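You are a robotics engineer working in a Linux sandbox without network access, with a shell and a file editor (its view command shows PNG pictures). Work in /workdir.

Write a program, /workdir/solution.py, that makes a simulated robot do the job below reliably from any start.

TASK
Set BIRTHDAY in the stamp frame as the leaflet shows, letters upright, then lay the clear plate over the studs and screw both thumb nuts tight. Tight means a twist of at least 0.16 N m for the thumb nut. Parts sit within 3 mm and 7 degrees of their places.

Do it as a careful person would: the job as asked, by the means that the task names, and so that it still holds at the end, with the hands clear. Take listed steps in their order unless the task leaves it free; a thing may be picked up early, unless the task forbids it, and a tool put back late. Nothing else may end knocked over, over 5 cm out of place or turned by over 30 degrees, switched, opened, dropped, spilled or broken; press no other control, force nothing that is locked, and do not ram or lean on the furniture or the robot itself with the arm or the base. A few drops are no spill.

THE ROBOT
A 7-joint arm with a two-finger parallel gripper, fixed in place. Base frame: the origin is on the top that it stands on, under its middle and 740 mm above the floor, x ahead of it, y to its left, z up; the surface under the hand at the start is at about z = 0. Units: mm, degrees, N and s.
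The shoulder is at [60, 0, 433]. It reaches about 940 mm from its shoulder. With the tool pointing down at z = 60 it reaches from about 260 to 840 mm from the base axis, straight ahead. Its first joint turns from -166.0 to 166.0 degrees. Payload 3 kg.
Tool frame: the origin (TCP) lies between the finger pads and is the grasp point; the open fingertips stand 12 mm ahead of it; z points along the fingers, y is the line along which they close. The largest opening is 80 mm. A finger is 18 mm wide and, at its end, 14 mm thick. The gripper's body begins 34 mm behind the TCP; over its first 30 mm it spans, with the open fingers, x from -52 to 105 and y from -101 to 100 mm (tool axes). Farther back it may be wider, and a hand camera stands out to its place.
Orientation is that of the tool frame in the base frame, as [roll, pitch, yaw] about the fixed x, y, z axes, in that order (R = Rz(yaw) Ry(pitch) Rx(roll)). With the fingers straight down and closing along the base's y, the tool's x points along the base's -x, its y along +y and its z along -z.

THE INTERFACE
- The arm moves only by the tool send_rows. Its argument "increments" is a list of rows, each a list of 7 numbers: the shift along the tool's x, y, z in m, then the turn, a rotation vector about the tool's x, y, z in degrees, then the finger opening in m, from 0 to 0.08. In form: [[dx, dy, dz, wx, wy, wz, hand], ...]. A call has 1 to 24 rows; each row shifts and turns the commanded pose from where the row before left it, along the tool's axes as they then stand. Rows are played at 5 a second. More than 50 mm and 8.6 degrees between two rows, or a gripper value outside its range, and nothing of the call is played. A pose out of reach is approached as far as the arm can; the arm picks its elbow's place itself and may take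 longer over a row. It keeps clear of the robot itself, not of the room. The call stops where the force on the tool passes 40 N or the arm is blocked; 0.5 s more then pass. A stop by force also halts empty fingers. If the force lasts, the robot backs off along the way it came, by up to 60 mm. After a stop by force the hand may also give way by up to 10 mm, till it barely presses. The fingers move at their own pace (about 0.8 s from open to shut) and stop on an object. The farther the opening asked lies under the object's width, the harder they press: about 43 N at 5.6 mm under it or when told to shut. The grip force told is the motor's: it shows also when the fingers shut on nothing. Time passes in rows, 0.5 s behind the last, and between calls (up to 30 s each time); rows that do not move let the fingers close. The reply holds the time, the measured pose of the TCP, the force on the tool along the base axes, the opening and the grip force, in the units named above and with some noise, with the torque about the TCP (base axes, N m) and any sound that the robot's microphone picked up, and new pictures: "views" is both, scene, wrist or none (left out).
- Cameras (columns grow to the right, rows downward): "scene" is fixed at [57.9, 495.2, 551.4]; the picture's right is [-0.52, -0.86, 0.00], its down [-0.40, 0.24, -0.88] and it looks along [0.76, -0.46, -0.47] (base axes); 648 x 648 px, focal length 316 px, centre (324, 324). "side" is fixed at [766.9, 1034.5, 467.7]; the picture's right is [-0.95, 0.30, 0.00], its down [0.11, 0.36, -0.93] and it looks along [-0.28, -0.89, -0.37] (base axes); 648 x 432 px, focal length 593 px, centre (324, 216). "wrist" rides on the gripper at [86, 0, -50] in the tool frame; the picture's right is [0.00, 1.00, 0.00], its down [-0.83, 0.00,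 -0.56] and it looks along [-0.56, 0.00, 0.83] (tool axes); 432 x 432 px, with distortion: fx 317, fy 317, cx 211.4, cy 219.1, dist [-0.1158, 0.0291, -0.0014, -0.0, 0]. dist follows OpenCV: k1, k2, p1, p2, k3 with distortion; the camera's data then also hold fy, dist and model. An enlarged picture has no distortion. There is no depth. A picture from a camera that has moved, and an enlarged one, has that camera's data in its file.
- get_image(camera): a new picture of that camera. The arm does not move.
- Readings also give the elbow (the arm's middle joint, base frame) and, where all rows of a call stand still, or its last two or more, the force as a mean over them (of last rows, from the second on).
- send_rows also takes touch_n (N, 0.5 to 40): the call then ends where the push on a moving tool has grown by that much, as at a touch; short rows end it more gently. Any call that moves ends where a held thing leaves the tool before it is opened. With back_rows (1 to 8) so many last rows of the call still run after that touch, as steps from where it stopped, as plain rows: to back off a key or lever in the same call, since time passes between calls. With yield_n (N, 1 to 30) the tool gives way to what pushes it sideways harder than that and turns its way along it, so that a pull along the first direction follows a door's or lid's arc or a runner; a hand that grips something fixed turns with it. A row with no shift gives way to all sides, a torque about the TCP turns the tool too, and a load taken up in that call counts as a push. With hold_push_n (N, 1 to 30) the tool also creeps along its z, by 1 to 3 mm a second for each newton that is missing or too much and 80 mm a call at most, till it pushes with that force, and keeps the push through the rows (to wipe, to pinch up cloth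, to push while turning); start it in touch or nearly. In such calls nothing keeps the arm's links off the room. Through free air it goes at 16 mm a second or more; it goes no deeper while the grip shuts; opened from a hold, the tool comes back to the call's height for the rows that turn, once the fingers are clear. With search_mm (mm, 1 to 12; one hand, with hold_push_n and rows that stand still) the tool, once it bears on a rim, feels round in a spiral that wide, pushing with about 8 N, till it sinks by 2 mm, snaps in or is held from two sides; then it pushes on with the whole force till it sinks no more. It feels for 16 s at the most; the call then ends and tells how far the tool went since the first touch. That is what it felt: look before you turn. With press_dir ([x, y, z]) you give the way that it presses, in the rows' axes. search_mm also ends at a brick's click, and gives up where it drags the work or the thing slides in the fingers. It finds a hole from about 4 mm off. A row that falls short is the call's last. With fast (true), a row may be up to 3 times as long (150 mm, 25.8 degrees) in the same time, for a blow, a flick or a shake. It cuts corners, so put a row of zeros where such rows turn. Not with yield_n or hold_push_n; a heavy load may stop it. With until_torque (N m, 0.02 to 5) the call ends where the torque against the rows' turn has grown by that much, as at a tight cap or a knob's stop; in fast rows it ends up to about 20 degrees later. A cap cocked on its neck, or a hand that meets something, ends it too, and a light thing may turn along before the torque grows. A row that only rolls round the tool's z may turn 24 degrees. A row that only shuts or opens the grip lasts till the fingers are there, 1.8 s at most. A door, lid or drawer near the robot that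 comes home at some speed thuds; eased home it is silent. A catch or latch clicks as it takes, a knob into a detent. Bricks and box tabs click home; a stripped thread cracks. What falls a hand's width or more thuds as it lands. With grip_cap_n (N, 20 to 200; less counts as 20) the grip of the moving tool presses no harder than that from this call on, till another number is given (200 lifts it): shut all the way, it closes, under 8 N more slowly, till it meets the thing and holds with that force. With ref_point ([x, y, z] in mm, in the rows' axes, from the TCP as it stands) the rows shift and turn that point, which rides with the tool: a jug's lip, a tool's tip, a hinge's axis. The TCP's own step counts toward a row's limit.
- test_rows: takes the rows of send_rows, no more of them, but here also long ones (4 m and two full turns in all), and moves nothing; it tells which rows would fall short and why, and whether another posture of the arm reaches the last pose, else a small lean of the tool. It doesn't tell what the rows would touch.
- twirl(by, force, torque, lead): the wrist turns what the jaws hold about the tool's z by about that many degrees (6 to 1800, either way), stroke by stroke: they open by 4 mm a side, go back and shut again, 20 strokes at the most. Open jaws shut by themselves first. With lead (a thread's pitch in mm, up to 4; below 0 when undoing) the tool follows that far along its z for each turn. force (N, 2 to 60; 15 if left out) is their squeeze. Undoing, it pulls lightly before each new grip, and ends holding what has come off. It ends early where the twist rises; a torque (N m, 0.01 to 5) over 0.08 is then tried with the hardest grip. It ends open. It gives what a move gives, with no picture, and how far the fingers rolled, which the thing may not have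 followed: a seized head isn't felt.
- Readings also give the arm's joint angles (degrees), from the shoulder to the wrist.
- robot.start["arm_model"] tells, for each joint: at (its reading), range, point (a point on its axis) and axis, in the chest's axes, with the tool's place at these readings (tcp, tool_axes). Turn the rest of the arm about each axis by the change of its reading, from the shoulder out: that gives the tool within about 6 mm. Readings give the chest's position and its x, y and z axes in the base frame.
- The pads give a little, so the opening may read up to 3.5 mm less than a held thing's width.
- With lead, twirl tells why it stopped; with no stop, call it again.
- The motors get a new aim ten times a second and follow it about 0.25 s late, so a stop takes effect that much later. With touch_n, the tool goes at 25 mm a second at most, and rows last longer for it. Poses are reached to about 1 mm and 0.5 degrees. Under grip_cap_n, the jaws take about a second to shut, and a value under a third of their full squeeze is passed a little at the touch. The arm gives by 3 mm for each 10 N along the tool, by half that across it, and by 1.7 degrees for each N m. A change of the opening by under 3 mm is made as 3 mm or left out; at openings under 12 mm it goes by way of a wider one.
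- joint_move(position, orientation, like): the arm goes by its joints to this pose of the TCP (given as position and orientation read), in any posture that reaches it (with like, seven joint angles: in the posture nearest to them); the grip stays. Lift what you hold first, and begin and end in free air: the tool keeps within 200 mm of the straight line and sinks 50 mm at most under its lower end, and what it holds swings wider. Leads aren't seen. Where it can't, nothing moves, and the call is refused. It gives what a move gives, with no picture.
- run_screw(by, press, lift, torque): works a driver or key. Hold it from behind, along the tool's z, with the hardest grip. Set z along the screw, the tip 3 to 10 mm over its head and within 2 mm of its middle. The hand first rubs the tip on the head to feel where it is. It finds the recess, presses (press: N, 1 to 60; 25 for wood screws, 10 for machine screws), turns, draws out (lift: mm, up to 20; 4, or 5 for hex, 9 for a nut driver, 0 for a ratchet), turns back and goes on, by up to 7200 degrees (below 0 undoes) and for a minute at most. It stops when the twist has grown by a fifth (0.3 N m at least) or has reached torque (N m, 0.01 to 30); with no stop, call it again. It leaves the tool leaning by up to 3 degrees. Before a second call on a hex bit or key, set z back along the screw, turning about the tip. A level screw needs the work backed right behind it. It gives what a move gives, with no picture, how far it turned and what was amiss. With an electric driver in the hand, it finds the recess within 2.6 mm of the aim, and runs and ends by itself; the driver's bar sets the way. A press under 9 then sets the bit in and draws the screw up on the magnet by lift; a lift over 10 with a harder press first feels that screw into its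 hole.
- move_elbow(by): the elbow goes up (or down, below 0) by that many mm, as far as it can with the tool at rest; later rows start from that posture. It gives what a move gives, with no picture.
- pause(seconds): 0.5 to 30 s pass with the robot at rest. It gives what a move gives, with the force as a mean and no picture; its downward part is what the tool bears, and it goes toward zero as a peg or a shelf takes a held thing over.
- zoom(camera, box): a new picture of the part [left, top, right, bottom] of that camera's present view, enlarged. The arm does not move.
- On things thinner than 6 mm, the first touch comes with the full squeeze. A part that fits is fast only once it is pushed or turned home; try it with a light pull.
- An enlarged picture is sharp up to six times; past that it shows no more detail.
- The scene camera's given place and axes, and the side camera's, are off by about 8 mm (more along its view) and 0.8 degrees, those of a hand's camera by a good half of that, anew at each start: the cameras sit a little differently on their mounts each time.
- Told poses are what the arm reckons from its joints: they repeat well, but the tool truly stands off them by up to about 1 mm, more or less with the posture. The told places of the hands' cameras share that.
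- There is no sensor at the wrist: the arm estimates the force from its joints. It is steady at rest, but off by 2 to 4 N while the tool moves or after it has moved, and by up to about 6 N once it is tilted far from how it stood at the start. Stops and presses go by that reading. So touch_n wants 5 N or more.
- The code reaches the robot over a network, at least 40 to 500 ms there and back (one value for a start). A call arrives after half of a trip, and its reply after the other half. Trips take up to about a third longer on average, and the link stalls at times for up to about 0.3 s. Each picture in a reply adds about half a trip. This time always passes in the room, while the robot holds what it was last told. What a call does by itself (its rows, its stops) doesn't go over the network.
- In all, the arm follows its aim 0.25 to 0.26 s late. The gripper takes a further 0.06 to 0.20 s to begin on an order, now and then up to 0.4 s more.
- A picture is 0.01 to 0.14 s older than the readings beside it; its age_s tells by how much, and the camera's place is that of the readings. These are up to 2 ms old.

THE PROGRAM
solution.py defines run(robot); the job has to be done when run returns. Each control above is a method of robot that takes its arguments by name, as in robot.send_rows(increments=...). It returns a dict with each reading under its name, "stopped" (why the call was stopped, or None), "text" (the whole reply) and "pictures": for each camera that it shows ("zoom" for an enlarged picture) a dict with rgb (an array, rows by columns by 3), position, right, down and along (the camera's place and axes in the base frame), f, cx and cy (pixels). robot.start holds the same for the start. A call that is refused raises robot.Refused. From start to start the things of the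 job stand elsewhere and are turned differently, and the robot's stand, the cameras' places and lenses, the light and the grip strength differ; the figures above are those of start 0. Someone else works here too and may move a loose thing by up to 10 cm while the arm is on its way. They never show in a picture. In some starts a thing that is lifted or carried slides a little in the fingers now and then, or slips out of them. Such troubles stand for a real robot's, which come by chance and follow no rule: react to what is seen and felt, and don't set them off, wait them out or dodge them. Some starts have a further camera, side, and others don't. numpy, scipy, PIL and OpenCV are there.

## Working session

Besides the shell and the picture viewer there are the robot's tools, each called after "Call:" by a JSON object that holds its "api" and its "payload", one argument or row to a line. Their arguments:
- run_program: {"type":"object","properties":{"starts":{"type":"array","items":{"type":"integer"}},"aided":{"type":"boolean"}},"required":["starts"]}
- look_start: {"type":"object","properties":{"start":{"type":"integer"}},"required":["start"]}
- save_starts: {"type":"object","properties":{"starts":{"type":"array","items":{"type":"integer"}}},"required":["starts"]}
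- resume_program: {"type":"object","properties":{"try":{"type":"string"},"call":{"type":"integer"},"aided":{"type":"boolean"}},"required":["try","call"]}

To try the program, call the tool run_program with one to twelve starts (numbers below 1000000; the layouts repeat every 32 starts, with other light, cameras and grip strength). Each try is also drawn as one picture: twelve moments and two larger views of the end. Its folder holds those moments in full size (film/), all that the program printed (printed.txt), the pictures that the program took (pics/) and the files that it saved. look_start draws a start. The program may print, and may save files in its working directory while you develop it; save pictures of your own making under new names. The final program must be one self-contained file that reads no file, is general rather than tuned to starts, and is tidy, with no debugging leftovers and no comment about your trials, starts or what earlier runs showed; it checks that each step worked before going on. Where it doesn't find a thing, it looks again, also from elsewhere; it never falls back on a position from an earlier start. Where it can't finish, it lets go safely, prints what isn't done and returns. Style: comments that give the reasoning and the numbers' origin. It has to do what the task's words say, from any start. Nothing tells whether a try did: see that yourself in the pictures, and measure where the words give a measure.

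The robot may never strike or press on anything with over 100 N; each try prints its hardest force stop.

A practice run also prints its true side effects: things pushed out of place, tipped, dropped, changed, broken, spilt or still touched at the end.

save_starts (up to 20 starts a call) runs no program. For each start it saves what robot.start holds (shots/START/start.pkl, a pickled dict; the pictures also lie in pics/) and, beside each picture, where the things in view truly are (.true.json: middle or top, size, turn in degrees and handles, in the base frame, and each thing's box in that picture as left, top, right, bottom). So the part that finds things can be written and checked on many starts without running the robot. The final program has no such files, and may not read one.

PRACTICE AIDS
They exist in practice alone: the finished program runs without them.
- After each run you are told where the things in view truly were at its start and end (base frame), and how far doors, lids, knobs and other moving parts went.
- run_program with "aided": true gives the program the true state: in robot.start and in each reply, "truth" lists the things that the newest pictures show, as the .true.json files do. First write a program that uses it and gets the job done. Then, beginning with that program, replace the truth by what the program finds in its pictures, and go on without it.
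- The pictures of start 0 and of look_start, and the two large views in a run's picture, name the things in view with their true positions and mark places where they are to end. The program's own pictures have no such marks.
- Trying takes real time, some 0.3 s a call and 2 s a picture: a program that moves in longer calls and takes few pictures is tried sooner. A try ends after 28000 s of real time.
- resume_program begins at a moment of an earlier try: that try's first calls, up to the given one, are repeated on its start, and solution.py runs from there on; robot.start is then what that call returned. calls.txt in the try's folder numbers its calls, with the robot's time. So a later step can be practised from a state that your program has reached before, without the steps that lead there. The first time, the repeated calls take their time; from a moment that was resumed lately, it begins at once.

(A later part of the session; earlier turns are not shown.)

```bash
cd /workdir && cat src/c_frame.py src/d_parts.py
```

```text
# ---------------------------------------------------------------- seeing the frame
def rectangle_edges(x, width, depth, z=0.0, spacing=2.0, inset=1.8):
    """Points on a level rectangle's sides, with their tangents and outward normals."""
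    rows = []
    for side in (-1, 1):
        for t in np.linspace(inset - width / 2, width / 2 - inset, int(width / spacing)):
            rows.append((x + t, side * depth / 2, z, 1, 0, 0, 0, side, 0))
        for t in np.linspace(inset - depth / 2, depth / 2 - inset, int(depth / spacing)):
            rows.append((x + side * width / 2, t, z, 0, 1, 0, side, 0, 0))
    return np.array(rows, float).reshape(-1, 3, 3)


def circle_edges(r, z=0.0, sign=1, x=0.0):
    return np.stack([RING * r + (x, 0, z), np.cross(UP, RING), sign * RING], 1)


RING = np.array([rot('z', a)[:, 0] for a in range(0, 360, 10)])
# The rims are rounded, so that a socket looks 0.1 mm smaller than it is.
SOCKET_EDGES = [rectangle_edges(x, SOCKET_SIZE[0] - 0.1, SOCKET_SIZE[1] - 0.1) for x in SOCKET_X]


def pattern_matches(image, shown, pattern, angles, count):
    """The best matches of a pattern, a function of x and y in cells that is NaN outside it, on a
    map. Returns (correlation, column, row, angle), best first."""
    shown = shown.astype(np.float32)
    image = (image - np.median(image[shown > 0])) * shown
    paint, reach = pattern
    y, x = np.mgrid[-reach:reach + 1, -reach:reach + 1]
    best, best_angle = np.full(image.shape, -1.0), np.zeros(image.shape)

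    def total(values, kernel):
        return cv2.filter2D(values, -1, kernel, borderType=cv2.BORDER_CONSTANT)

    for angle in angles:
        c, s = rot('z', angle)[:2, 0]
        kernel = paint(c * x + s * y, c * y - s * x)
        inside = np.isfinite(kernel).astype(np.float32)
        kernel = np.nan_to_num(kernel - np.nanmean(kernel)).astype(np.float32)
        n = inside.sum()
        spread = np.maximum(total(image ** 2, inside) - total(image, inside) ** 2 / n, 0.002 * n)
        score = total(image, kernel) / np.sqrt(spread * (kernel ** 2).sum()) * shown
        best_angle[score > best] = angle
        best = np.maximum(best, score)
    found = []
    for _ in range(count):
        row, column = np.unravel_index(best.argmax(), best.shape)
        found.append((best[row, column], column, row, best_angle[row, column]))
        cv2.circle(best, (int(column), int(row)), reach, -1, -1)
    return found


def socket_pattern(step):
    """The row of dark sockets in its wooden bar, from above."""
    def paint(x, y):
        x, y = abs(x) * step, abs(y) * step
        hole = (y < 8.5) & (x < 66) & (abs(x % 17 - 8.5) < 6.5)
        return np.where((x < 78) & (y < 20), -1.0 * hole, np.nan)

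    return paint, int(82 / step)


def frame_candidates(view):
    """Places in a wide picture that look like the row of sockets, with their scores."""
    step, half = 2.0, 1000
    image, shown = view.flatten(pose(UP * FRAME_TOP), (half, half), step, np.log(red_image(view) + 12))
    axis = np.arange(-half, half + 1, step)
    x, y = np.meshgrid(axis, axis)
    # Farther than 4 mm a pixel the sockets merge; beyond 1 m they would be out of reach.
    shown &= (np.hypot(x, y) < half) & (np.hypot(np.hypot(x - view.eye[0], y - view.eye[1]), view.eye[2]) < 4 * view.f)
    if shown.sum() < 2000:
        return []
    left, top, width, height = cv2.boundingRect(shown.astype(np.uint8))
    part = np.s_[top:top + height, left:left + width]
    return [(score, flat(axis[left + column], axis[top + row], FRAME_TOP, angle)) for score, column, row, angle
            in pattern_matches(image[part], shown[part], socket_pattern(step), range(0, 180, 4), 3) if score > 0.55]


def match_sockets(view, guess, slack, turn):
    """Finds the row of sockets within `slack` mm and `turn` degrees of the guess, or None."""
    step = 1.0
    log = np.log(red_image(view) + 12)
    matches = []
    # A camera's told place may be 15 mm off along its view, which changes the row's seen length.
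    for farther in (-14, -7, 0, 7, 14):
        level = shifted(guess, farther * unit(guess[:3, 3] - view.eye))
        image, shown = view.flatten(level, (84 + slack, 30 + slack), step, log)
        if shown.mean() < 0.2:
            return None
        score, column, row, angle = pattern_matches(
            image, shown, socket_pattern(step), np.arange(-turn, turn + 1, 1.5), 1)[0]
        matches.append((score, level @ flat((column - image.shape[1] // 2) * step, (row - len(image) // 2) * step, 0, angle)))
    score, T = max(matches, key=lambda match: match[0])
    # A plain dark stripe scores up to 0.65, too; only the sockets ripple with their pitch.
    strip = view.flatten(T, (68, 5), step, log)[0].mean(0)
    strip -= strip.mean()
    ripple = abs(strip @ np.exp(2j * np.pi * np.arange(len(strip)) * step / 17)) ** 2 * 2 / len(strip)
    return T if score > 0.65 and ripple > 0.3 * (strip @ strip) else None


def numbers_in_front(views, T):
    """The frame's pose, turned so that the printed numbers lie at -y."""
    ink = 0.0
    for view in views:
        image, shown = view.flatten(T, (64, 19), 0.25, np.log(red_image(view) + 12))
        # The numbers stand 11 to 19 mm from the middle; bare wood is even at their size.
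        detail = np.maximum(cv2.GaussianBlur(image, (0, 0), 8) - cv2.GaussianBlur(image, (0, 0), 1), 0)
        both = shown[:28] & shown[::-1][:28]
        ink += ((detail[:28] - detail[::-1][:28]) * both).sum()
    return T if ink > 0 else T @ flat(0, 0, 0, 180)


def fit_mount(views, T):
    """Fits the frame's pose and the camera's true mounting to views from several sides.

    Returns the two poses and the mean miss in mm."""
    edges = np.vstack(SOCKET_EDGES)
    images = [red_image(view) for view, _ in views]
    sightings = []
    # Each view first finds the edges by itself, starting from its own match.
    for (view, guess), image in zip(views, images):
        guess, _ = fit_edges(view, image, guess, edges, ALL, (2.0, 1.2, 0.6), True, 0.03)
        ok, found, normal, strength = edge_offsets(view, image, *placed_edges(guess, edges), 0.5, True)
        ok &= strength > 0.03
        sightings.append((view, edges[ok, 0], found[ok], normal[ok], view.scale(T[:3, 3])))

    def unpack(x):
        return T @ flat(*x[:4]), pose(x[4:7], rotvec(x[7:]))

    def misses(x):
        frame, mount = unpack(x)
        parts = [((view.project(apply(frame, points), view.told @ mount) - found) * normal).sum(1) / scale
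                 for view, points, found, normal, scale in sightings]
        # A pose is told to some 0.3 mm, which a view's points share: hence the heavy weight on
        # the frame's known height.
        return np.concatenate(parts + [np.full(60, frame[2, 3] - FRAME_TOP)])

    fit = least_squares(misses, np.zeros(10), loss='soft_l1', f_scale=0.3)
    return (*unpack(fit.x), np.median(abs(fit.fun)))


def refit_frame(view, T, filled, capped, free):
    """Fits the frame to its empty sockets, to the collars that no nut caps, and to those sides of
    its top that stand out against the holder. Returns its pose and the share of the edges met."""
    def shown(edges, covers):
        mask = np.max([view.hidden] + [view.outline(apply(T, body)) for body in covers], 0)
        pixels = view.project(apply(T, edges[:, 0]))
        at = np.clip(np.round(pixels), 0, view.size - 1).astype(int)
        return edges[view.shows(pixels, 4) & (mask[at[:, 1], at[:, 0]] == 0)]

    sides = rectangle_edges(0, FRAME_SIZE[0] - 0.1, FRAME_SIZE[1] - 0.1, spacing=3.0)
    sides = sides[((apply(inv(T), view.eye) - sides[:, 0]) * sides[:, 2]).sum(1) < 0]
    sides[:, 2] *= -1
    nuts = [NUT * 1.1 + (x, 0, z) for x in capped for z in (COLLAR_TOP + 20, STUD_TOP + 14)]
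    studs = [corners((x - 3, -3, COLLAR_TOP), (x + 3, 3, STUD_TOP + 1)) for x in (-STUD_X, STUD_X)]
    collars = [corners((x - 9, -9, 0), (x + 9, 9, COLLAR_TOP + 1)) for x in (-STUD_X, STUD_X)]
    heads = [HEAD * 1.1 + (SOCKET_X[k], 0, 13) for k in filled]
    edges = np.vstack([shown(np.vstack([sides] + [SOCKET_EDGES[k] for k in range(8) if k not in filled]),
                             nuts + studs + collars + heads),
                       shown(np.vstack([circle_edges(8, COLLAR_TOP, x=x) for x in (-STUD_X, STUD_X)]), nuts + studs)])
    if len(edges) < 20:
        return T, 0.0
    # Sockets and holder are darker than the wood; what the collars mirror may be of any colour.
    if len(filled) < 8:
        return fit_edges(view, red_image(view), T, edges, free, (2.5, 1.2, 0.6), True, 0.01)
    return fit_edges(view, view.colours(), T, edges, free, (1.8, 1.0, 0.6), faint=0.006)


# ---------------------------------------------------------------- seeing the loose parts
# The origin of a peg, a nut and the plate is the middle of its top face. A peg's y is its letter's up.
HEAD = corners((-8, -11, -12), (8, 11, 0))
STEM = corners((-6, -8, -30), (6, 8, -12))
RUBBER = corners((-4.5, -6.5, -33), (4.5, 6.5, -30))
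PEG = np.vstack([HEAD, STEM, RUBBER])
NUT = np.vstack([RING * r - UP * depth for r, depth in ((12, 0), (12, 10), (7, 14))])
PLATE = corners((-100, -15, -6), (100, 15, 0))
PLATE_HOLE, NUT_BORE, NUT_RIM = 4.0, 3.2, 12.0

# Hue from, hue to and least saturation, with the table balanced to TABLE_COLOUR. The wood of the
# table, rack and board has hues of 27 to 37 degrees at saturations under 0.58.
TABLE_COLOUR = np.array([1.15, 1.0, 0.79])
PAINT = {'B': (351, 369, 0.27), 'I': (10, 23, 0.53), 'R': (37, 65, 0.56), 'T': (85, 140, 0.27),
         'H': (150, 200, 0.25), 'D': (208, 252, 0.2), 'A': (255, 313, 0.17), 'Y': (316, 350, 0.22),
         'nut': (31, 60, 0.62)}
DARK_INK = 'IRY'
# Middle lines of the letters' strokes as x, y pairs, traced from the pegs.
POST = (-3.42, -5, -3.42, 8)
STROKES = {
    'B': (POST, (-3.4, 6.2, 1.2, 6.2, 2.6, 5.7, 3.15, 4.4, 2.6, 2.8, 1, 1.95, -3.4, 1.95),
          (1, 1.95, 3, 1.2, 3.75, -0.45, 3.1, -2.1, 1.3, -2.7, -3.4, -2.7)),
    'I': ((0, -5, 0, 8),),
    'R': (POST, (-3.4, 6.2, 1.2, 6.2, 2.8, 5.5, 3.4, 3.8, 2.8, 2.1, 1.2, 1.35, -3.4, 1.35), (1.1, 1.2, 4.5, -4.4)),
    'T': ((0, -5, 0, 6), (-3.6, 6.2, 3.6, 6.2)),
    'H': (POST, (3.42, -5, 3.42, 8), (-3.4, 1.9, 3.4, 1.9)),
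    'D': (POST, (-3.4, 6.2, 0, 6.2, 2.3, 5.3, 3.5, 3.5, 3.8, 1.75, 3.5, 0, 2.3, -1.8, 0, -2.7, -3.4, -2.7)),
    'A': ((-4.5, -4.7, 0, 7.6, 4.5, -4.7), (-2.5, 0, 2.5, 0)),
    'Y': ((0, -5, 0, 1.4), (-4.3, 8, 0, 1.4, 4.3, 8))}


def ink_depth(letter, x, y):
    """How many mm a point of a peg's top lies inside the ink; below 0 outside it."""
    # Upright strokes are 2.2 mm thick and level ones 1.75.
    p = np.stack([x, y * 1.26], -1)[..., None, :]
    lines = [np.reshape(stroke, (-1, 2)) * (1, 1.26) for stroke in STROKES[letter]]
    a, b = np.vstack([s[:-1] for s in lines]), np.vstack([s[1:] for s in lines])
    t = np.clip(((p - a) * (b - a)).sum(-1) / ((b - a) ** 2).sum(-1), 0, 1)
    depth = np.minimum(1.1 - norm(p - a - t[..., None] * (b - a), axis=-1).min(-1), 5.3 - abs(y - 1.75))
    return np.maximum(depth, np.minimum(4.85 - abs(x), 0.8 - abs(y + 7.35)))    # the underline


@functools.cache
def ink_edges(letter):
    y, x = np.mgrid[-10:10:0.05, -7:7:0.05]
    outlines, _ = cv2.findContours((ink_depth(letter, x, y) > 0).astype(np.uint8), cv2.RETR_LIST, cv2.CHAIN_APPROX_NONE)
    p = np.vstack([outline[::10, 0] for outline in outlines]) * 0.05 - (7, 10)
    inward = np.stack([ink_depth(letter, *(p + d).T) - ink_depth(letter, *(p - d).T) for d in 0.15 * np.eye(2)], 1)
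    straight = norm(inward, axis=1) > 0.27
    outward = np.pad(-unit(inward), ((0, 0), (0, 1)))
    points = np.pad(p, ((0, 0), (0, 1))) + outward * ink_depth(letter, *p.T)[:, None]
    return np.stack([points, np.cross(UP, outward), outward], 1)[straight]


def paint_image(view, letter):
    """Brighter on a peg's paint than on its ink."""
    colours = view.colours()
    return colours.max(2) if letter in DARK_INK else 300 - colours.min(2)


def paint_mask(view, kind):
    hue, saturation, value = cv2.split(cv2.cvtColor(view.colours(), cv2.COLOR_RGB2HSV))
    low, high, least = PAINT[kind]
    return ((wrap(hue, low) < high) & (saturation > least) & (value > 30) & (view.hidden == 0)).astype(np.uint8)


def paint_spots(view, kind, height=20.0):
    """Where patches of that paint lie which are about the size of a peg's head or a nut."""
    size = max(1, int(3 * view.scale(view.on_level(view.centre, height))))
    mask = cv2.morphologyEx(paint_mask(view, kind), cv2.MORPH_CLOSE, np.ones((size + 1, size + 1), np.uint8))
    mask = cv2.morphologyEx(mask, cv2.MORPH_OPEN, np.ones((size | 1, size | 1), np.uint8))
    count, labels, stats, middles = cv2.connectedComponentsWithStats(mask)
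    spots = []
    for k in range(1, count):
        point = view.on_level(middles[k], height)
        if 60 < stats[k, cv2.CC_STAT_AREA] / view.scale(point) ** 2 < 1600:
            spots.append((point, (labels == k).astype(np.uint8)))
    return spots


def read_letter(view, letter, near, slack):
    """The pose of an upright peg with that letter within `slack` mm of `near`, or None."""
    step = 0.5
    image = paint_image(view, letter)
    level = pose(near)
    face, shown = view.flatten(level, (slack + 13, slack + 13), step, image / 100)
    painted = view.flatten(level, (slack + 13, slack + 13), step, paint_mask(view, letter).astype(np.float32))[0]
    if not shown.any():
        return None
    y, x = np.mgrid[-10:10.1:0.25, -7:7.1:0.25]
    glyph = np.clip(-2 * ink_depth(letter, x, y), -1, 1)

    def paint(u, v):
        return map_coordinates(glyph, [(v * step + 10) * 4, (u * step + 7) * 4], order=1, cval=np.nan)

    for score, column, row, angle in pattern_matches(face, shown, (paint, int(12.5 / step)), range(0, 360, 8), 2):
        # Glare can bleach the top, but then some side of the head still shows its paint.
        if score < 0.6 or painted[max(row - 30, 0):row + 30, max(column - 30, 0):column + 30].mean() < 0.03:
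            continue
        T = level @ flat((column - len(face) // 2) * step, (row - len(face) // 2) * step, 0, angle)
        T, met = fit_edges(view, image, T, ink_edges(letter), UPRIGHT, (1.0, 0.7, 0.5), True, 0.004)
        if met > 0.8:
            return T
    return None


WAYS = np.array([rot('z', a)[:2, 0] for a in np.arange(0, 360, 7.5)])


def extents(pixels):
    """How far a shape reaches in each of 48 ways. That describes its convex outline."""
    return (pixels @ WAYS.T).max(-2)


def fit_outline(view, mask, body, T, free):
    """Fits a convex body's outline to the mask's. Returns its pose and the mean miss in mm."""
    seen = extents(cv2.convexHull(cv2.findNonZero(mask))[:, 0].astype(float)) + 0.4
    scale = view.scale(T[:3, 3])
    middle = pose(apply(T, body.mean(0)))

    def place(values):
        x = np.zeros(6)
        x[free] = values
        return moved(middle, x) @ inv(middle) @ T

    fit = least_squares(lambda v: np.r_[(extents(view.project(apply(place(v), body))) - seen) / scale, 0.003 * v],
                        np.zeros(len(free)), loss='soft_l1', f_scale=0.4, max_nfev=15)
    return place(fit.x), abs(fit.fun[:len(WAYS)]).mean()


def resting(view, mask, body, whole, axes, floor):
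    """The pose with these axes in which `whole` rests on the floor and `body` is behind the mask."""
    middle = axes @ body.mean(0)
    height = floor - (whole @ axes[2]).min() + middle[2]
    pixel = extents(cv2.convexHull(cv2.findNonZero(mask))[:, 0].astype(float)) @ WAYS / (len(WAYS) / 2)
    return pose(view.on_level(pixel, height) - middle, axes)


def peg_edges(view, T, creases=True):
    """The edges of a peg's head and stem that the camera sees. They are rounded, so that those
    between two seen faces, the creases, are less exact than its outline."""
    eye = apply(inv(T), view.eye)
    boxes = [(body.min(0) + 0.05, body.max(0) - 0.05) for body in (HEAD, STEM)]
    rows = []
    for (low, high), other in zip(boxes, boxes[::-1]):
        for along, (i, j) in enumerate(((1, 2), (2, 0), (0, 1))):
            for a, b in itertools.product((-1, 1), repeat=2):
                points = np.tile(low, (8, 1))
                points[:, along] = np.linspace(low[along] + 1.2, high[along] - 1.2, 8)
                points[:, i], points[:, j] = (high if a > 0 else low)[i], (high if b > 0 else low)[j]
                faces = int(a * (eye - points[0])[i] > 0) + int(b * (eye - points[0])[j] > 0)
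                if faces == 0 or faces == 2 and not creases:
                    continue
                ray = eye - points + 1e-6
                ends = np.sort([(other[0] - 0.3 - points) / ray, (other[1] + 0.3 - points) / ray], 0)
                covered = np.maximum(ends[0].max(1), 0) < ends[1].min(1)
                rows += [(p, np.eye(3)[along], np.cross(np.eye(3)[along], eye - p) / 100) for p in points[~covered]]
    return np.array(rows)


def lying_peg(view, mask, floor):
    """The pose of a peg that isn't upright, and the share of its edges that were met.

    The head's outline gives some likely poses; the stem's edges tell them apart."""
    seen = extents(cv2.convexHull(cv2.findNonZero(mask))[:, 0].astype(float))
    image = view.colours()
    found = []
    # A peg lies on its head's edge and its stem's end, 84 or 81 degrees over, or on its head.
    for axes in (rot('y', 84), rot('x', 81), rot('x', 180)):
        poses = [resting(view, mask, HEAD, PEG, rot('z', yaw) @ axes, floor) for yaw in range(0, 360, 10)]
        miss = np.array([np.std(extents(view.project(apply(T, HEAD))) - seen) for T in poses])
        for k in np.flatnonzero((miss <= np.roll(miss, 1)) & (miss <= np.roll(miss, -1))):
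            T, _ = fit_outline(view, mask, HEAD * 0.97 - UP * 0.2, poses[k], LEVEL)
            level = pose(T[:3, 3])
            edges = np.stack(placed_edges(inv(level) @ T, peg_edges(view, T)), 1)
            fitted, met = fit_edges(view, image, level, edges, LEVEL, (2.5, 1.5, 0.8), faint=0.008)
            T = fitted @ inv(level) @ T
            # The paint has to lie on the head.
            head = view.outline(apply(T, HEAD))
            found.append((met * min(1, 1.05 * (mask & head).sum() / mask.sum()), T))
    met, T = max(found, key=lambda f: f[0])
    # It may also lie with one end on something.
    propped, better = fit_edges(view, image, T, peg_edges(view, T), ALL, (2.0, 1.2, 0.8), faint=0.008)
    return (propped, better) if better > met + 0.08 and apply(propped, PEG)[:, 2].min() > floor - 3 else (T, met)


def nut_edges(view, T):
    """The rims and sides of the nut's head, boss and bore that the camera sees."""
    eye = apply(inv(T), view.eye)
    near = RING @ eye > 12
    if eye[2] < -5:
        return np.vstack([circle_edges(NUT_RIM, -10), circle_edges(NUT_BORE, -14, -1), circle_edges(7, -14),
                          circle_edges(NUT_RIM)[near]])
    aside = unit(np.cross(UP, eye))
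    boss = np.vstack([circle_edges(7, -14)[near], [(7 * side * aside - z * UP, UP, side * aside)
                                                   for side in (-1, 1) for z in np.arange(10.5, 13.6, 0.5)]])
    # The head hides the points whose rays pass its lower face.
    passing = boss[:, 0] + (eye - boss[:, 0]) * (-10 - boss[:, 0, 2:]) / (eye[2] - boss[:, 0, 2:])
    # Seen from less than 12 degrees above, the bore is too thin a slit.
    bore = circle_edges(NUT_BORE, 0, -1)[:len(RING) * (unit(eye)[2] > 0.2)]
    return np.vstack([circle_edges(NUT_RIM), bore, circle_edges(NUT_RIM, -10)[near], boss[norm(passing[:, :2], axis=1) > 12.5]])


def fit_nut(view, T, free, reaches=(2.0, 1.2, 0.7)):
    return fit_edges(view, view.colours(), T, nut_edges(view, T), free, reaches, faint=0.008)


def upright_nut(view, near, slack):
    """The pose of an upright nut within `slack` mm of `near`, or None. It is found by its dark
    bore, since glare can bleach the brass."""
    step = 0.5
    level = pose(near)
    image, shown = view.flatten(level, (slack + 12, slack + 12), step, np.log(red_image(view) + 12))
    if not shown.any():
        return None

    def paint(x, y):
        r = np.hypot(x, y) * step
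        return np.where(r < 10, -1.0 * (r < NUT_BORE), np.nan)

    for score, column, row, _ in pattern_matches(image, shown, (paint, int(11 / step)), [0], 3):
        if score > 0.5:
            T = level @ pose(((column - len(image) // 2) * step, (row - len(image) // 2) * step, 0))
            T, met = fit_nut(view, T, [0, 1, 2])
            if met > 0.8:
                return T
    return None


def leaning_nut(view, mask, floor):
    """The pose of a nut that leans, lies on its rim or on its head, and the share of its edges met."""
    found = []
    for axes in [rot('x', 180)] + [rot('z', yaw) @ rot('y', tilt) for yaw in range(0, 360, 60) for tilt in (35, 70)]:
        level = axes[2, 2] < -0.9
        T, _ = fit_outline(view, mask, NUT, resting(view, mask, NUT, NUT, axes, floor), [0, 1] if level else [0, 1, 3, 4])
        T, met = fit_nut(view, T, [0, 1, 2] if level else [0, 1, 2, 3, 4])
        found.append((met, T))
    met, T = max(found, key=lambda f: f[0])
    return T, met


def plate_image(view):
    """Brighter off the plate than on it, whether in light or shade: the plate takes out red."""
    colours = view.colours()
    return 100 * np.log(colours[..., 0] / colours[..., 1]) + 100


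def plate_edges(view, T):
    """The plate is clear, so each of its sides ends at the upper or the lower edge, whichever
    the camera sees farther out."""
    edges = np.vstack([rectangle_edges(0, 200, 30, spacing=2.5)]
                      + [circle_edges(PLATE_HOLE, 0, -1, x)[::2] for x in (-STUD_X, STUD_X)])
    facing = ((apply(inv(T), view.eye) - edges[:, 0]) * edges[:, 2]).sum(1) > 0
    edges[facing, 0, 2] = -6
    return edges


def fit_plate(view, T, free, reaches):
    image = plate_image(view)
    for reach in reaches:
        T, met = fit_edges(view, image, T, plate_edges(view, T), free, (reach,), True, 0.003)
    return T, met


def box_pattern(step, width, depth, rim):
    def paint(x, y):
        out = np.maximum(abs(x) * step - width / 2, abs(y) * step - depth / 2)
        return np.where(out < rim, 1.0 * (out < 0), np.nan)

    return paint, int(np.hypot(width / 2 + rim, depth / 2 + rim) / step) + 1


def find_plate(view, near, slack, angles=range(0, 180, 3)):
    """The pose of the plate, lying level within `slack` mm of the pose `near`, or None."""
    step = 2.0
    level = shifted(near, -3 * UP)
    image, shown = view.flatten(level, (slack + 115, slack + 115), step, -plate_image(view) / 100)
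    if not shown.any():
        return None
    score, column, row, angle = pattern_matches(image, shown, box_pattern(step, 200, 30, 10), angles, 1)[0]
    if score < 0.55:
        return None
    T = near @ flat((column - len(image) // 2) * step, (row - len(image) // 2) * step, 0, angle)
    T, met = fit_plate(view, T, UPRIGHT, (4.0, 2.0, 1.0))
    return T if met > 0.5 else None
```

```bash
cd /workdir && cat src/e_room.py src/f_kinds.py src/g_start.py
```

```text
# ---------------------------------------------------------------- what the hand must keep clear of
RACK_SIZE, BOARD_SIZE = (210.0, 112.0, 18.0), (360.0, 75.0, 9.0)
LEAFLET_WIDTH, LEAFLET_DEPTH, LEAFLET_HEIGHT = 420.0, 193.0, 265.0


def box(T, low, high):
    """A box as its middle's pose and its half sizes."""
    low, high = np.array(low, float), np.array(high, float)
    return T @ pose((low + high) / 2), (high - low) / 2


def block(T, width, depth, height):
    return box(T, (-width / 2, -depth / 2, 0), (width / 2, depth / 2, height))


def outside(points, half):
    """Distance from a box, for points in its axes; below 0 inside it."""
    d = abs(points) - half
    return norm(np.maximum(d, 0), axis=-1) + np.minimum(d.max(-1), 0)


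def edge_points(T, half):
    rows = []
    for along in range(3):
        t = np.linspace(-1, 1, int(half[along] / 2) + 2)
        for a, b in itertools.product((-1, 1), repeat=2):
            rows.append(np.roll(np.stack(np.broadcast_arrays(t, a, b), 1), along, 1) * half)
    return apply(T, np.vstack(rows))


@functools.cache
def hand_boxes(gap):
    """Low and high corners of the hand's parts in the tool's axes, the fingertips first."""
    y = gap / 2
    fingers = [((-9, y, -6), (9, y + 14, 12)), ((-10, y + 4, -14), (10, y + 20, -6)), ((-11, y + 6, -36), (11, y + 26, -14))]
    boxes = [b for low, high in fingers for b in ((low, high), ((low[0], -high[1], low[2]), (high[0], -low[1], high[2])))]
    boxes += [((-30, -101, -105), (30, 101, -35)), ((-52, -26, -100), (-29, 26, -42)),
              ((68, -16, -85), (105, 16, -42)), ((30, -20, -110), (80, 20, -62))]
    return np.array(boxes, float)


class Room:
    """Named groups of boxes."""

    def __init__(self):
        self.things = {}
        self.put('table', [block(pose(-50 * UP), 4000, 4000, 50)], edges=False)
        # The robot's stand; a mast rises from one of its rear corners.
        self.put('stand', [box(np.eye(4), (-225, -222, 0), (138, 222, 100))]
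                 + [block(pose((-185, y, 100)), 60, 60, 700) for y in (-172, 172)])

    def put(self, name, boxes, edges=True):
        points = np.vstack([edge_points(*b) for b in boxes]) if edges and boxes else np.zeros((0, 3))
        self.things[name] = (boxes, points)
        self.cache = {}

    def without(self, names):
        names = frozenset(names)
        if names not in self.cache:
            things = [thing for name, thing in self.things.items() if name not in names]
            boxes = [b for thing in things for b in thing[0]]
            self.cache[names] = (np.array([inv(T) for T, _ in boxes]), np.array([half for _, half in boxes]),
                                 np.vstack([thing[1] for thing in things]))
        return self.cache[names]

    def distance(self, points, but=()):
        """Each point's distance from the nearest thing."""
        into, halves, _ = self.without(but)
        return outside(np.atleast_2d(points) @ into[:, :3, :3].transpose(0, 2, 1) + into[:, None, :3, 3], halves[:, None]).min(0)

    def clearance(self, T, gap, but=(), load=None):
        """The least distance from the hand, the wrist and the points of a load to any thing."""
        boxes = hand_boxes(round(gap))
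        own = np.vstack([corners(*b) for b in boxes] + ([] if load is None else [load]))
        wrist = wrist_of(T)
        # The wrist and the forearm, which runs from it to above the shoulder, count as balls.
        balls = np.vstack([apply(T, [(0, 0, -140), (0, 0, -200), (0, 0, -250)]), wrist,
                           wrist + 110 * unit(SHOULDER + 250 * UP - wrist)])
        least = (self.distance(np.vstack([apply(T, own), balls]), but)
                 - np.r_[np.zeros(len(own)), 58, 58, 58, 70, 62]).min()
        points = (self.without(but)[2] - T[:3, 3]) @ T[:3, :3]
        points = points[(abs(points + (-25, 0, 50)) < (110, 130, 95)).all(1)]
        if len(points):
            least = min(least, outside(points[:, None] - boxes.mean(1), (boxes[:, 1] - boxes[:, 0]) / 2).min())
        return least

    def route(self, A, B, gap, load=None):
        """Poses from A to B: up, across at the least height that clears everything, and down."""
        routes = []
        # At 105 mm a peg that hangs from the fingers passes 15 mm over the studs.
        for height in (105, 135, 180, 250, 330, 400):
            a, b = (reachable(at_height(T, max(T[2, 3], height))) for T in (A, B))
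            across = sweep(a, b)
            poses = [T for P, Q in zip([a] + across, across) for T in line(P, Q, 25, 10)]
            clear = min(self.clearance(T, gap, load=load) for T in poses)
            up, down = (line(P, Q, 30) if norm(P - Q) > 1 else [] for P, Q in ((A, a), (b, B)))
            routes.append((clear, up + across + down))
            if clear > min(12, self.clearance(a, gap, load=load) - 1, self.clearance(b, gap, load=load) - 1):
                return routes[-1][1]
        clear, poses = max(routes, key=lambda r: r[0])
        if clear < 0:
            raise Trouble('there is no clear way for the hand')
        return poses

    def floors(self, point, slack):
        """The heights that a thing near this point may rest at."""
        heights = [0.0]
        for name in ('board', 'rack', 'frame'):
            for T, half in self.things.get(name, ([], None))[0][:1]:
                away = outside(apply(inv(T), point)[:2], half[:2])
                if away < slack:
                    heights = ([] if away < -slack else heights) + [T[2, 3] + half[2]]
        return heights


class Plan:
    """The survey's pictures laid over one another, as seen from above, in the frame's axes."""
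    STEP, HALF = 2.0, (460, 380)

    def __init__(self, views, frame):
        self.views = views
        self.origin = frame @ pose((-110, 0, -frame[2, 3]))

    def layers(self, z, feature):
        layers = [view.flatten(shifted(self.origin, z * UP), self.HALF, self.STEP, feature(view.colours()))
                  for view in self.views]
        return np.ma.array([image for image, _ in layers], mask=[~shown for _, shown in layers])

    def place(self, column, row, angle=0.0):
        return self.origin @ flat(column * self.STEP - self.HALF[0], row * self.STEP - self.HALF[1], 0, angle)

    def points(self, columns, rows):
        return apply(self.origin, np.column_stack([columns * self.STEP - self.HALF[0], rows * self.STEP - self.HALF[1], 0 * rows]))

    def find(self, z, feature, pattern):
        image = np.ma.median(self.layers(z, feature), 0)
        score, *place = pattern_matches(image.filled(0).astype(np.float32) * 4, ~np.ma.getmaskarray(image),
                                        pattern, np.arange(-9, 9.1, 1), 1)[0]
        dbg('   plan', round(score, 2))
        return self.place(*place) if score > 0.4 else None

    def wooden(self, size):
        """The rack or the board: their wood is redder than the table's. Only the rim counts, since
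        things lie on them."""
        def paint(x, y):
            out = np.maximum(abs(x) * self.STEP - size[0] / 2, abs(y) * self.STEP - size[1] / 2)
            return np.where(abs(out) < 12, 1.0 * (out < 0), np.nan)

        return self.find(size[2], lambda c: np.clip(np.log(c[..., 0] / c[..., 1]), 0.14, 0.34),
                         (paint, int((np.hypot(*size[:2]) / 2 + 17) / self.STEP)))

    def leaflet(self):
        """The middle of the leaflet's foot: its paper is bluer than the table."""
        def paint(x, y):
            x, y = abs(x) * self.STEP - LEAFLET_WIDTH / 2, y * self.STEP
            return np.where((x < 30) & (y > -12) & (y < 24), 1.0 * ((x < 0) & (y > 0)), np.nan)

        return self.find(0, lambda c: np.clip(np.log(c[..., 2] / c[..., 1]), -0.24, -0.08),
                         (paint, int((LEAFLET_WIDTH / 2 + 32) / self.STEP)))

    def bare(self):
        """Where at least one picture shows bare table, and where any shows anything."""
        def like_table(colours):
            hue, saturation, _ = cv2.split(cv2.cvtColor(colours, cv2.COLOR_RGB2HSV))
            return ((hue > 26) & (hue < 65) & (saturation > 0.15) & (saturation < 0.44)).astype(np.float32)

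        layers = self.layers(0, like_table)
        return layers.max(0).filled(0) > 0.5, layers.count(0) > 0


# ---------------------------------------------------------------- the parts and their grasps
Grasp = collections.namedtuple('Grasp', 'cost tool width')  # `tool` is in the part's axes


def grasp(cost, width, centre, yaw, pitch, depth, aside=0.0):
    """The grasp that has the point `centre` between the pads, `depth` mm ahead of the TCP."""
    axes = hand(yaw, pitch)
    return Grasp(cost, pose(np.array(centre) - axes @ (aside, 0, depth), axes), width)


def on_floor(view, T, height, slack):
    """A picture tells a thing's direction better than its distance. So a thing that is seen at
    about this height is slid along its ray onto it; otherwise the answer is None."""
    if T is None or abs(T[2, 3] - height) > slack:
        return None
    return pose(view.on_level(view.project(T[:3, 3]), height), T[:3, :3])


def best_slide(view, axes, marks):
    """Tries all slides of up to 8 mm and pivots of up to 24 degrees in the plane y = 0 of `axes`,
    and returns the one, as for moved(), that puts the marks' edges on steps in their pictures."""
    slides = np.array(list(itertools.product(np.arange(-8, 8.1, 0.25), np.arange(-6, 6.1, 1.5), range(-24, 25, 2))))
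    x, z, c, s = slides[:, :1], slides[:, 1:2], np.cos(np.radians(slides[:, 2:])), np.sin(np.radians(slides[:, 2:]))
    scale = view.scale(axes[:3, 3])
    # Of two like fits, the one nearer to no slide wins.
    score = -0.02 * np.sqrt(norm(slides / (2, 3, 6), axis=1))
    for image, edges, signed in marks:
        points, tangents, outward = placed_edges(axes, edges)
        at = view.project(points)
        shown = view.shows(at)
        normal = unit(view.project(points + 0.1 * tangents) - at)[:, ::-1] * (1, -1)
        normal *= np.sign(((view.project(points + 0.1 * outward) - at) * normal).sum(1))[:, None]
        p = edges[shown, 0]
        slid = np.stack(np.broadcast_arrays(c * p[:, 0] + s * p[:, 2] + x, p[:, 1], c * p[:, 2] - s * p[:, 0] + z), -1)
        pixels = np.clip(np.round(view.project(apply(axes, slid))), 0, view.size - 1).astype(int)
        log = cv2.GaussianBlur(np.log(image + 12), (0, 0), 0.2 * scale).reshape(*image.shape[:2], -1)
        slope = sum(np.gradient(log, axis=1 - k)[pixels[..., 1], pixels[..., 0]] * normal[shown, k, None] for k in (0, 1))
        # A step of 15 % in a colour counts nearly in full, and a stronger one no more.
        score += np.tanh((slope[..., 0] if signed else norm(slope, axis=2)) * scale / 0.25).mean(1)
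    x, z, pivot = slides[score.argmax()]
    return np.array([x, 0, z, 0, pivot, 0])


class Part:
    """A loose thing. T is its pose as last seen, or None; `held` its pose in the tool's axes."""
    turns = (0,)                # the turns about its axis that leave it the same
    lying = ()                  # the ways it can lie, as its axes
    squeeze = 25.0
    hover = 55.0                # from this high over its grasp the camera has all of it in view
    steady = 4.0                # a pivot in the fingers under this many degrees is not told from none

    def __init__(self, name, paint=None):
        self.name, self.paint = name, paint
        self.T = self.held = self.last = None

    @property
    def points(self):
        return np.vstack(self.bodies)

    def boxes(self):
        return [box(self.T, body.min(0), body.max(0)) for body in self.bodies]

    def standing(self, axes, at):
        """The pose with these axes in which it rests on the table round that point."""
        points = self.points @ axes.T
        return pose((*(at[:2] - points.mean(0)[:2]), -points[:, 2].min()), axes)

    def spot(self, view, point):
        """The patch of its paint that is nearest to the point, or None."""
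        spots = [(norm(view.project(p) - view.project(point)) / view.scale(point), mask)
                 for p, mask in paint_spots(view, self.paint, point[2])]
        away, mask = min(spots, key=lambda s: s[0], default=(99, None))
        return mask if away < 28 else None

    def fit_held(self, view, tool, held):
        """Its pose in the fingers, and the share of its edges met. The pads leave it free to
        slide and to pivot between them."""
        T = tool @ held
        middle = apply(T, self.bodies[0].mean(0))
        ray = unit(middle - view.eye)
        across = unit(np.cross(tool[:3, 1], ray))
        # In these axes z is the ray, along which the picture tells least.
        axes = pose(middle, np.column_stack([across, np.cross(ray, across), ray]))
        own = inv(axes) @ T
        slide = best_slide(view, axes, [(image, np.stack(placed_edges(own, edges), 1), signed)
                                        for image, edges, signed in self.marks(view, T)])
        axes = moved(axes, slide)
        edges = np.stack(placed_edges(own, self.edges(view, axes @ own)), 1)
        axes, _ = fit_edges(view, view.colours(), axes, edges, [0, 1], (0.8,), faint=0.004)
        axes, met = fit_edges(view, view.colours(), axes, edges, [0, 1, 2, 4], (0.5, 0.4), faint=0.004)
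        return inv(tool) @ axes @ own, met

    def marks(self, view, T):
        """What it is known by: pictures, each with edges and whether their sign counts."""
        return [(view.colours(), self.edges(view, T), False)]


class Peg(Part):
    bodies = (HEAD, STEM, RUBBER)
    lying = (rot('y', 84), rot('y', -84), rot('x', 81), rot('x', -81))
    reach = 36.0                # how much is enlarged round it
    # The fingers are 18 mm wide and the sockets 17 apart, so a grasp off the head's middle clears
    # the neighbour. Only a peg that has fallen over is taken by its stem.
    grasps = [grasp(cost + extra, width, (0, 0, -6), yaw, pitch, depth, aside)
              for yaw, width, cost in ((0, 22, 0), (180, 22, 0), (90, 16, 0.3), (270, 16, 0.3))
              for pitch in range(-110, 111, 10)
              for depth, aside, extra in ((8, 0, 0), (8, 2.5, 0.1), (8, -2.5, 0.1), (11, 0, 0.7),
                                          (11, 3, 0.9), (11, -3, 0.9), (14, 0, 2.0))] \
        + [grasp(1.0 + extra, width, (0, 0, -24), yaw, pitch, depth)
           for yaw, width in ((0, 16), (180, 16), (90, 12), (270, 12))
           for pitch in range(80, 281, 10) for depth, extra in ((8, 0), (11, 0.7), (14, 2.0))]

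    def __init__(self, letter):
        super().__init__('peg ' + letter, letter)

    def upright(self, view, point, floor):
        near = view.on_level(view.project(point), floor + 33)
        return on_floor(view, read_letter(view, self.paint, near, 16), floor + 33, 5)

    def fallen(self, view, mask, floor):
        T, met = lying_peg(view, mask, floor)
        return T, met - 0.45

    def edges(self, view, T):
        return np.vstack([peg_edges(view, T, creases=False)] + [edges for _, edges, _ in self.marks(view, T)[1:]])

    def marks(self, view, T):
        ink = [(paint_image(view, self.paint), ink_edges(self.paint)[::2], True)]
        return [(view.colours(), peg_edges(view, T), False)] + (ink if apply(inv(T), view.eye)[2] > 20 else [])


class Nut(Part):
    bodies = (corners((-11, -11, -10), (11, 11, 0)), corners((-6, -6, -14), (6, 6, -10)))
    turns = range(0, 360, 15)
    lying = (rot('y', 90), rot('x', 90))
    reach = 30.0
    grasps = [grasp(extra, 23, (0, 0, -5), 0, pitch, depth) for pitch in range(-180, 180, 5)
              for depth, extra in ((6, 0), (9, 0.5), (12, 1.5))]

    @property
    def points(self):
        return NUT

    def boxes(self):
        return [box(self.T @ flat(0, 0, 0, yaw), (-11.3, -5, -12), (11.3, 5, 0)) for yaw in range(0, 180, 45)]

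    def upright(self, view, point, floor):
        near = view.on_level(view.project(point), floor + 14)
        return on_floor(view, upright_nut(view, near, 14), floor + 14, 4.5)

    def fallen(self, view, mask, floor):
        T, met = leaning_nut(view, mask, floor)
        # Its x is turned to point up the slope, so that one of its grasps closes level.
        return T @ flat(0, 0, 0, np.degrees(np.arctan2(T[2, 1], T[2, 0]))), 2 * (met - 0.8)

    def edges(self, view, T):
        return nut_edges(view, T)


class Plate(Part):
    bodies = (PLATE,)
    turns = (0, 180)
    reach = 120.0
    squeeze = 30.0
    hover = 130.0
    steady = 1.5
    # Gripped 35 mm off its middle, one of its holes lies in the camera's view.
    grasps = [grasp(abs(x + 35) / 40 + extra, 30, (x, 0, -3), 0, pitch, depth) for x in range(-75, 76, 10)
              for pitch in range(-25, 41, 5) for depth, extra in ((6, 0), (8, 0.3), (10, 0.8))]

    def fit_held(self, view, tool, held):
        T, met = fit_plate(view, tool @ held, ALL, (3.0, 1.5, 0.8))
        return inv(tool) @ T, met


class Frame(Part):
    bodies = (corners((-105, -22, -16.5), (105, 22, 0)),
              *(corners((x - r, -r, 0), (x + r, r, top)) for x in (-STUD_X, STUD_X)
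                for r, top in ((7.5, COLLAR_TOP), (3, STUD_TOP))))


# ---------------------------------------------------------------- getting to know the place
HIGH = 380.0    # the fingers then pass over all that stands on the table; the leaflet is 265 high


def frame_sightings(arm):
    """Likely places of the frame, each with the camera and picture that show it."""
    found = [(score, name, view, T) for name, picture in arm.robot.start['pictures'].items()
             for view in [View(picture)] for score, T in frame_candidates(view)]
    for _, name, view, T in sorted(found, key=lambda f: -f[0])[:5]:
        yield name, view, T
    # The hand starts near the job. It looks all round from there, then from nearer the base.
    start = within(arm.T[:3, 3], 380, 520)
    for spot in (start, within(start, 380, 380)):
        spot[2] = HIGH
        arm.straight(at_height(arm.aim, HIGH), 40)
        for roll in (0, 55, 105, -55, -110, -160):
            arm.swing(pose(spot, hand(azimuth(spot) - roll)))
            view = arm.picture()
            for _, T in frame_candidates(view)[:2]:
                yield 'wrist', view, T
            # The arm may have been in the fixed camera's way.
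            if roll in (105, -160):
                view = View(arm.robot.get_image(camera='scene')['pictures']['scene'])
                for _, T in frame_candidates(view)[:2]:
                    yield 'scene', view, T


def find_frame(arm):
    """The frame's rough pose, seen from close by."""
    for name, view, guess in frame_sightings(arm):
        box = view.box_round(apply(guess, [(-110, 0, 0), (110, 0, 0)]), 35)
        if box is None or name == 'wrist' and norm(view.told[:3, 3] - (arm.T @ arm.camera)[:3, 3]) > 5:
            continue
        T = match_sockets(View(arm.robot.zoom(camera=name, box=box)['pictures']['zoom']), guess, 40, 6)
        dbg('sighting', name, guess[:3, 3], T if T is None else T[:3, 3])
        if T is None:
            continue
        arm.straight(at_height(arm.aim, HIGH), 40)
        over = vantage(T[:3, 3], 0, 300, 22)
        arm.swing(reachable(at_height(over, HIGH)), 0)
        arm.swing(over)
        view = arm.zoom(apply(T, [(-110, 0, 0), (110, 0, 0)]), 50)
        T = view and match_sockets(view, T, 60, 9)
        if T is not None:
            return at_height(T, FRAME_TOP)
    raise Trouble('the stamp frame is not to be seen')


def calibrate(arm, frame):
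    """Measures the hand camera's mounting on the frame's sockets, and returns the frame's pose.

    The told mounting is off by some 5 mm and half a degree; a peg has 0.5 mm of play."""
    views = []
    for roll, distance, slant in ((0, 240, 35), (85, 200, 25), (0, 140, 30), (-90, 150, 30),
                                  (-170, 200, 20), (-90, 260, 35)):
        arm.swing(vantage(frame[:3, 3], roll, distance, slant), 2)
        view = arm.zoom(apply(frame, [(-70, 0, 0), (70, 0, 0)]), 22)
        match = view and match_sockets(view, frame, 14, 3)
        if match is not None:
            views.append((view, match))
    if len(views) < 4:
        raise Trouble('the sockets showed in only %d of 6 views' % len(views))
    frame, arm.mount, miss = fit_mount(views, frame)
    dbg('FRAME', frame[:3, 3], yaw_of(frame), 'mount', arm.mount[:3, 3], turn_between(np.eye(4), arm.mount), 'miss', miss, len(views))
    for view, _ in views:
        view.T = view.told @ arm.mount
    return numbers_in_front([view for view, _ in views], frame)
```

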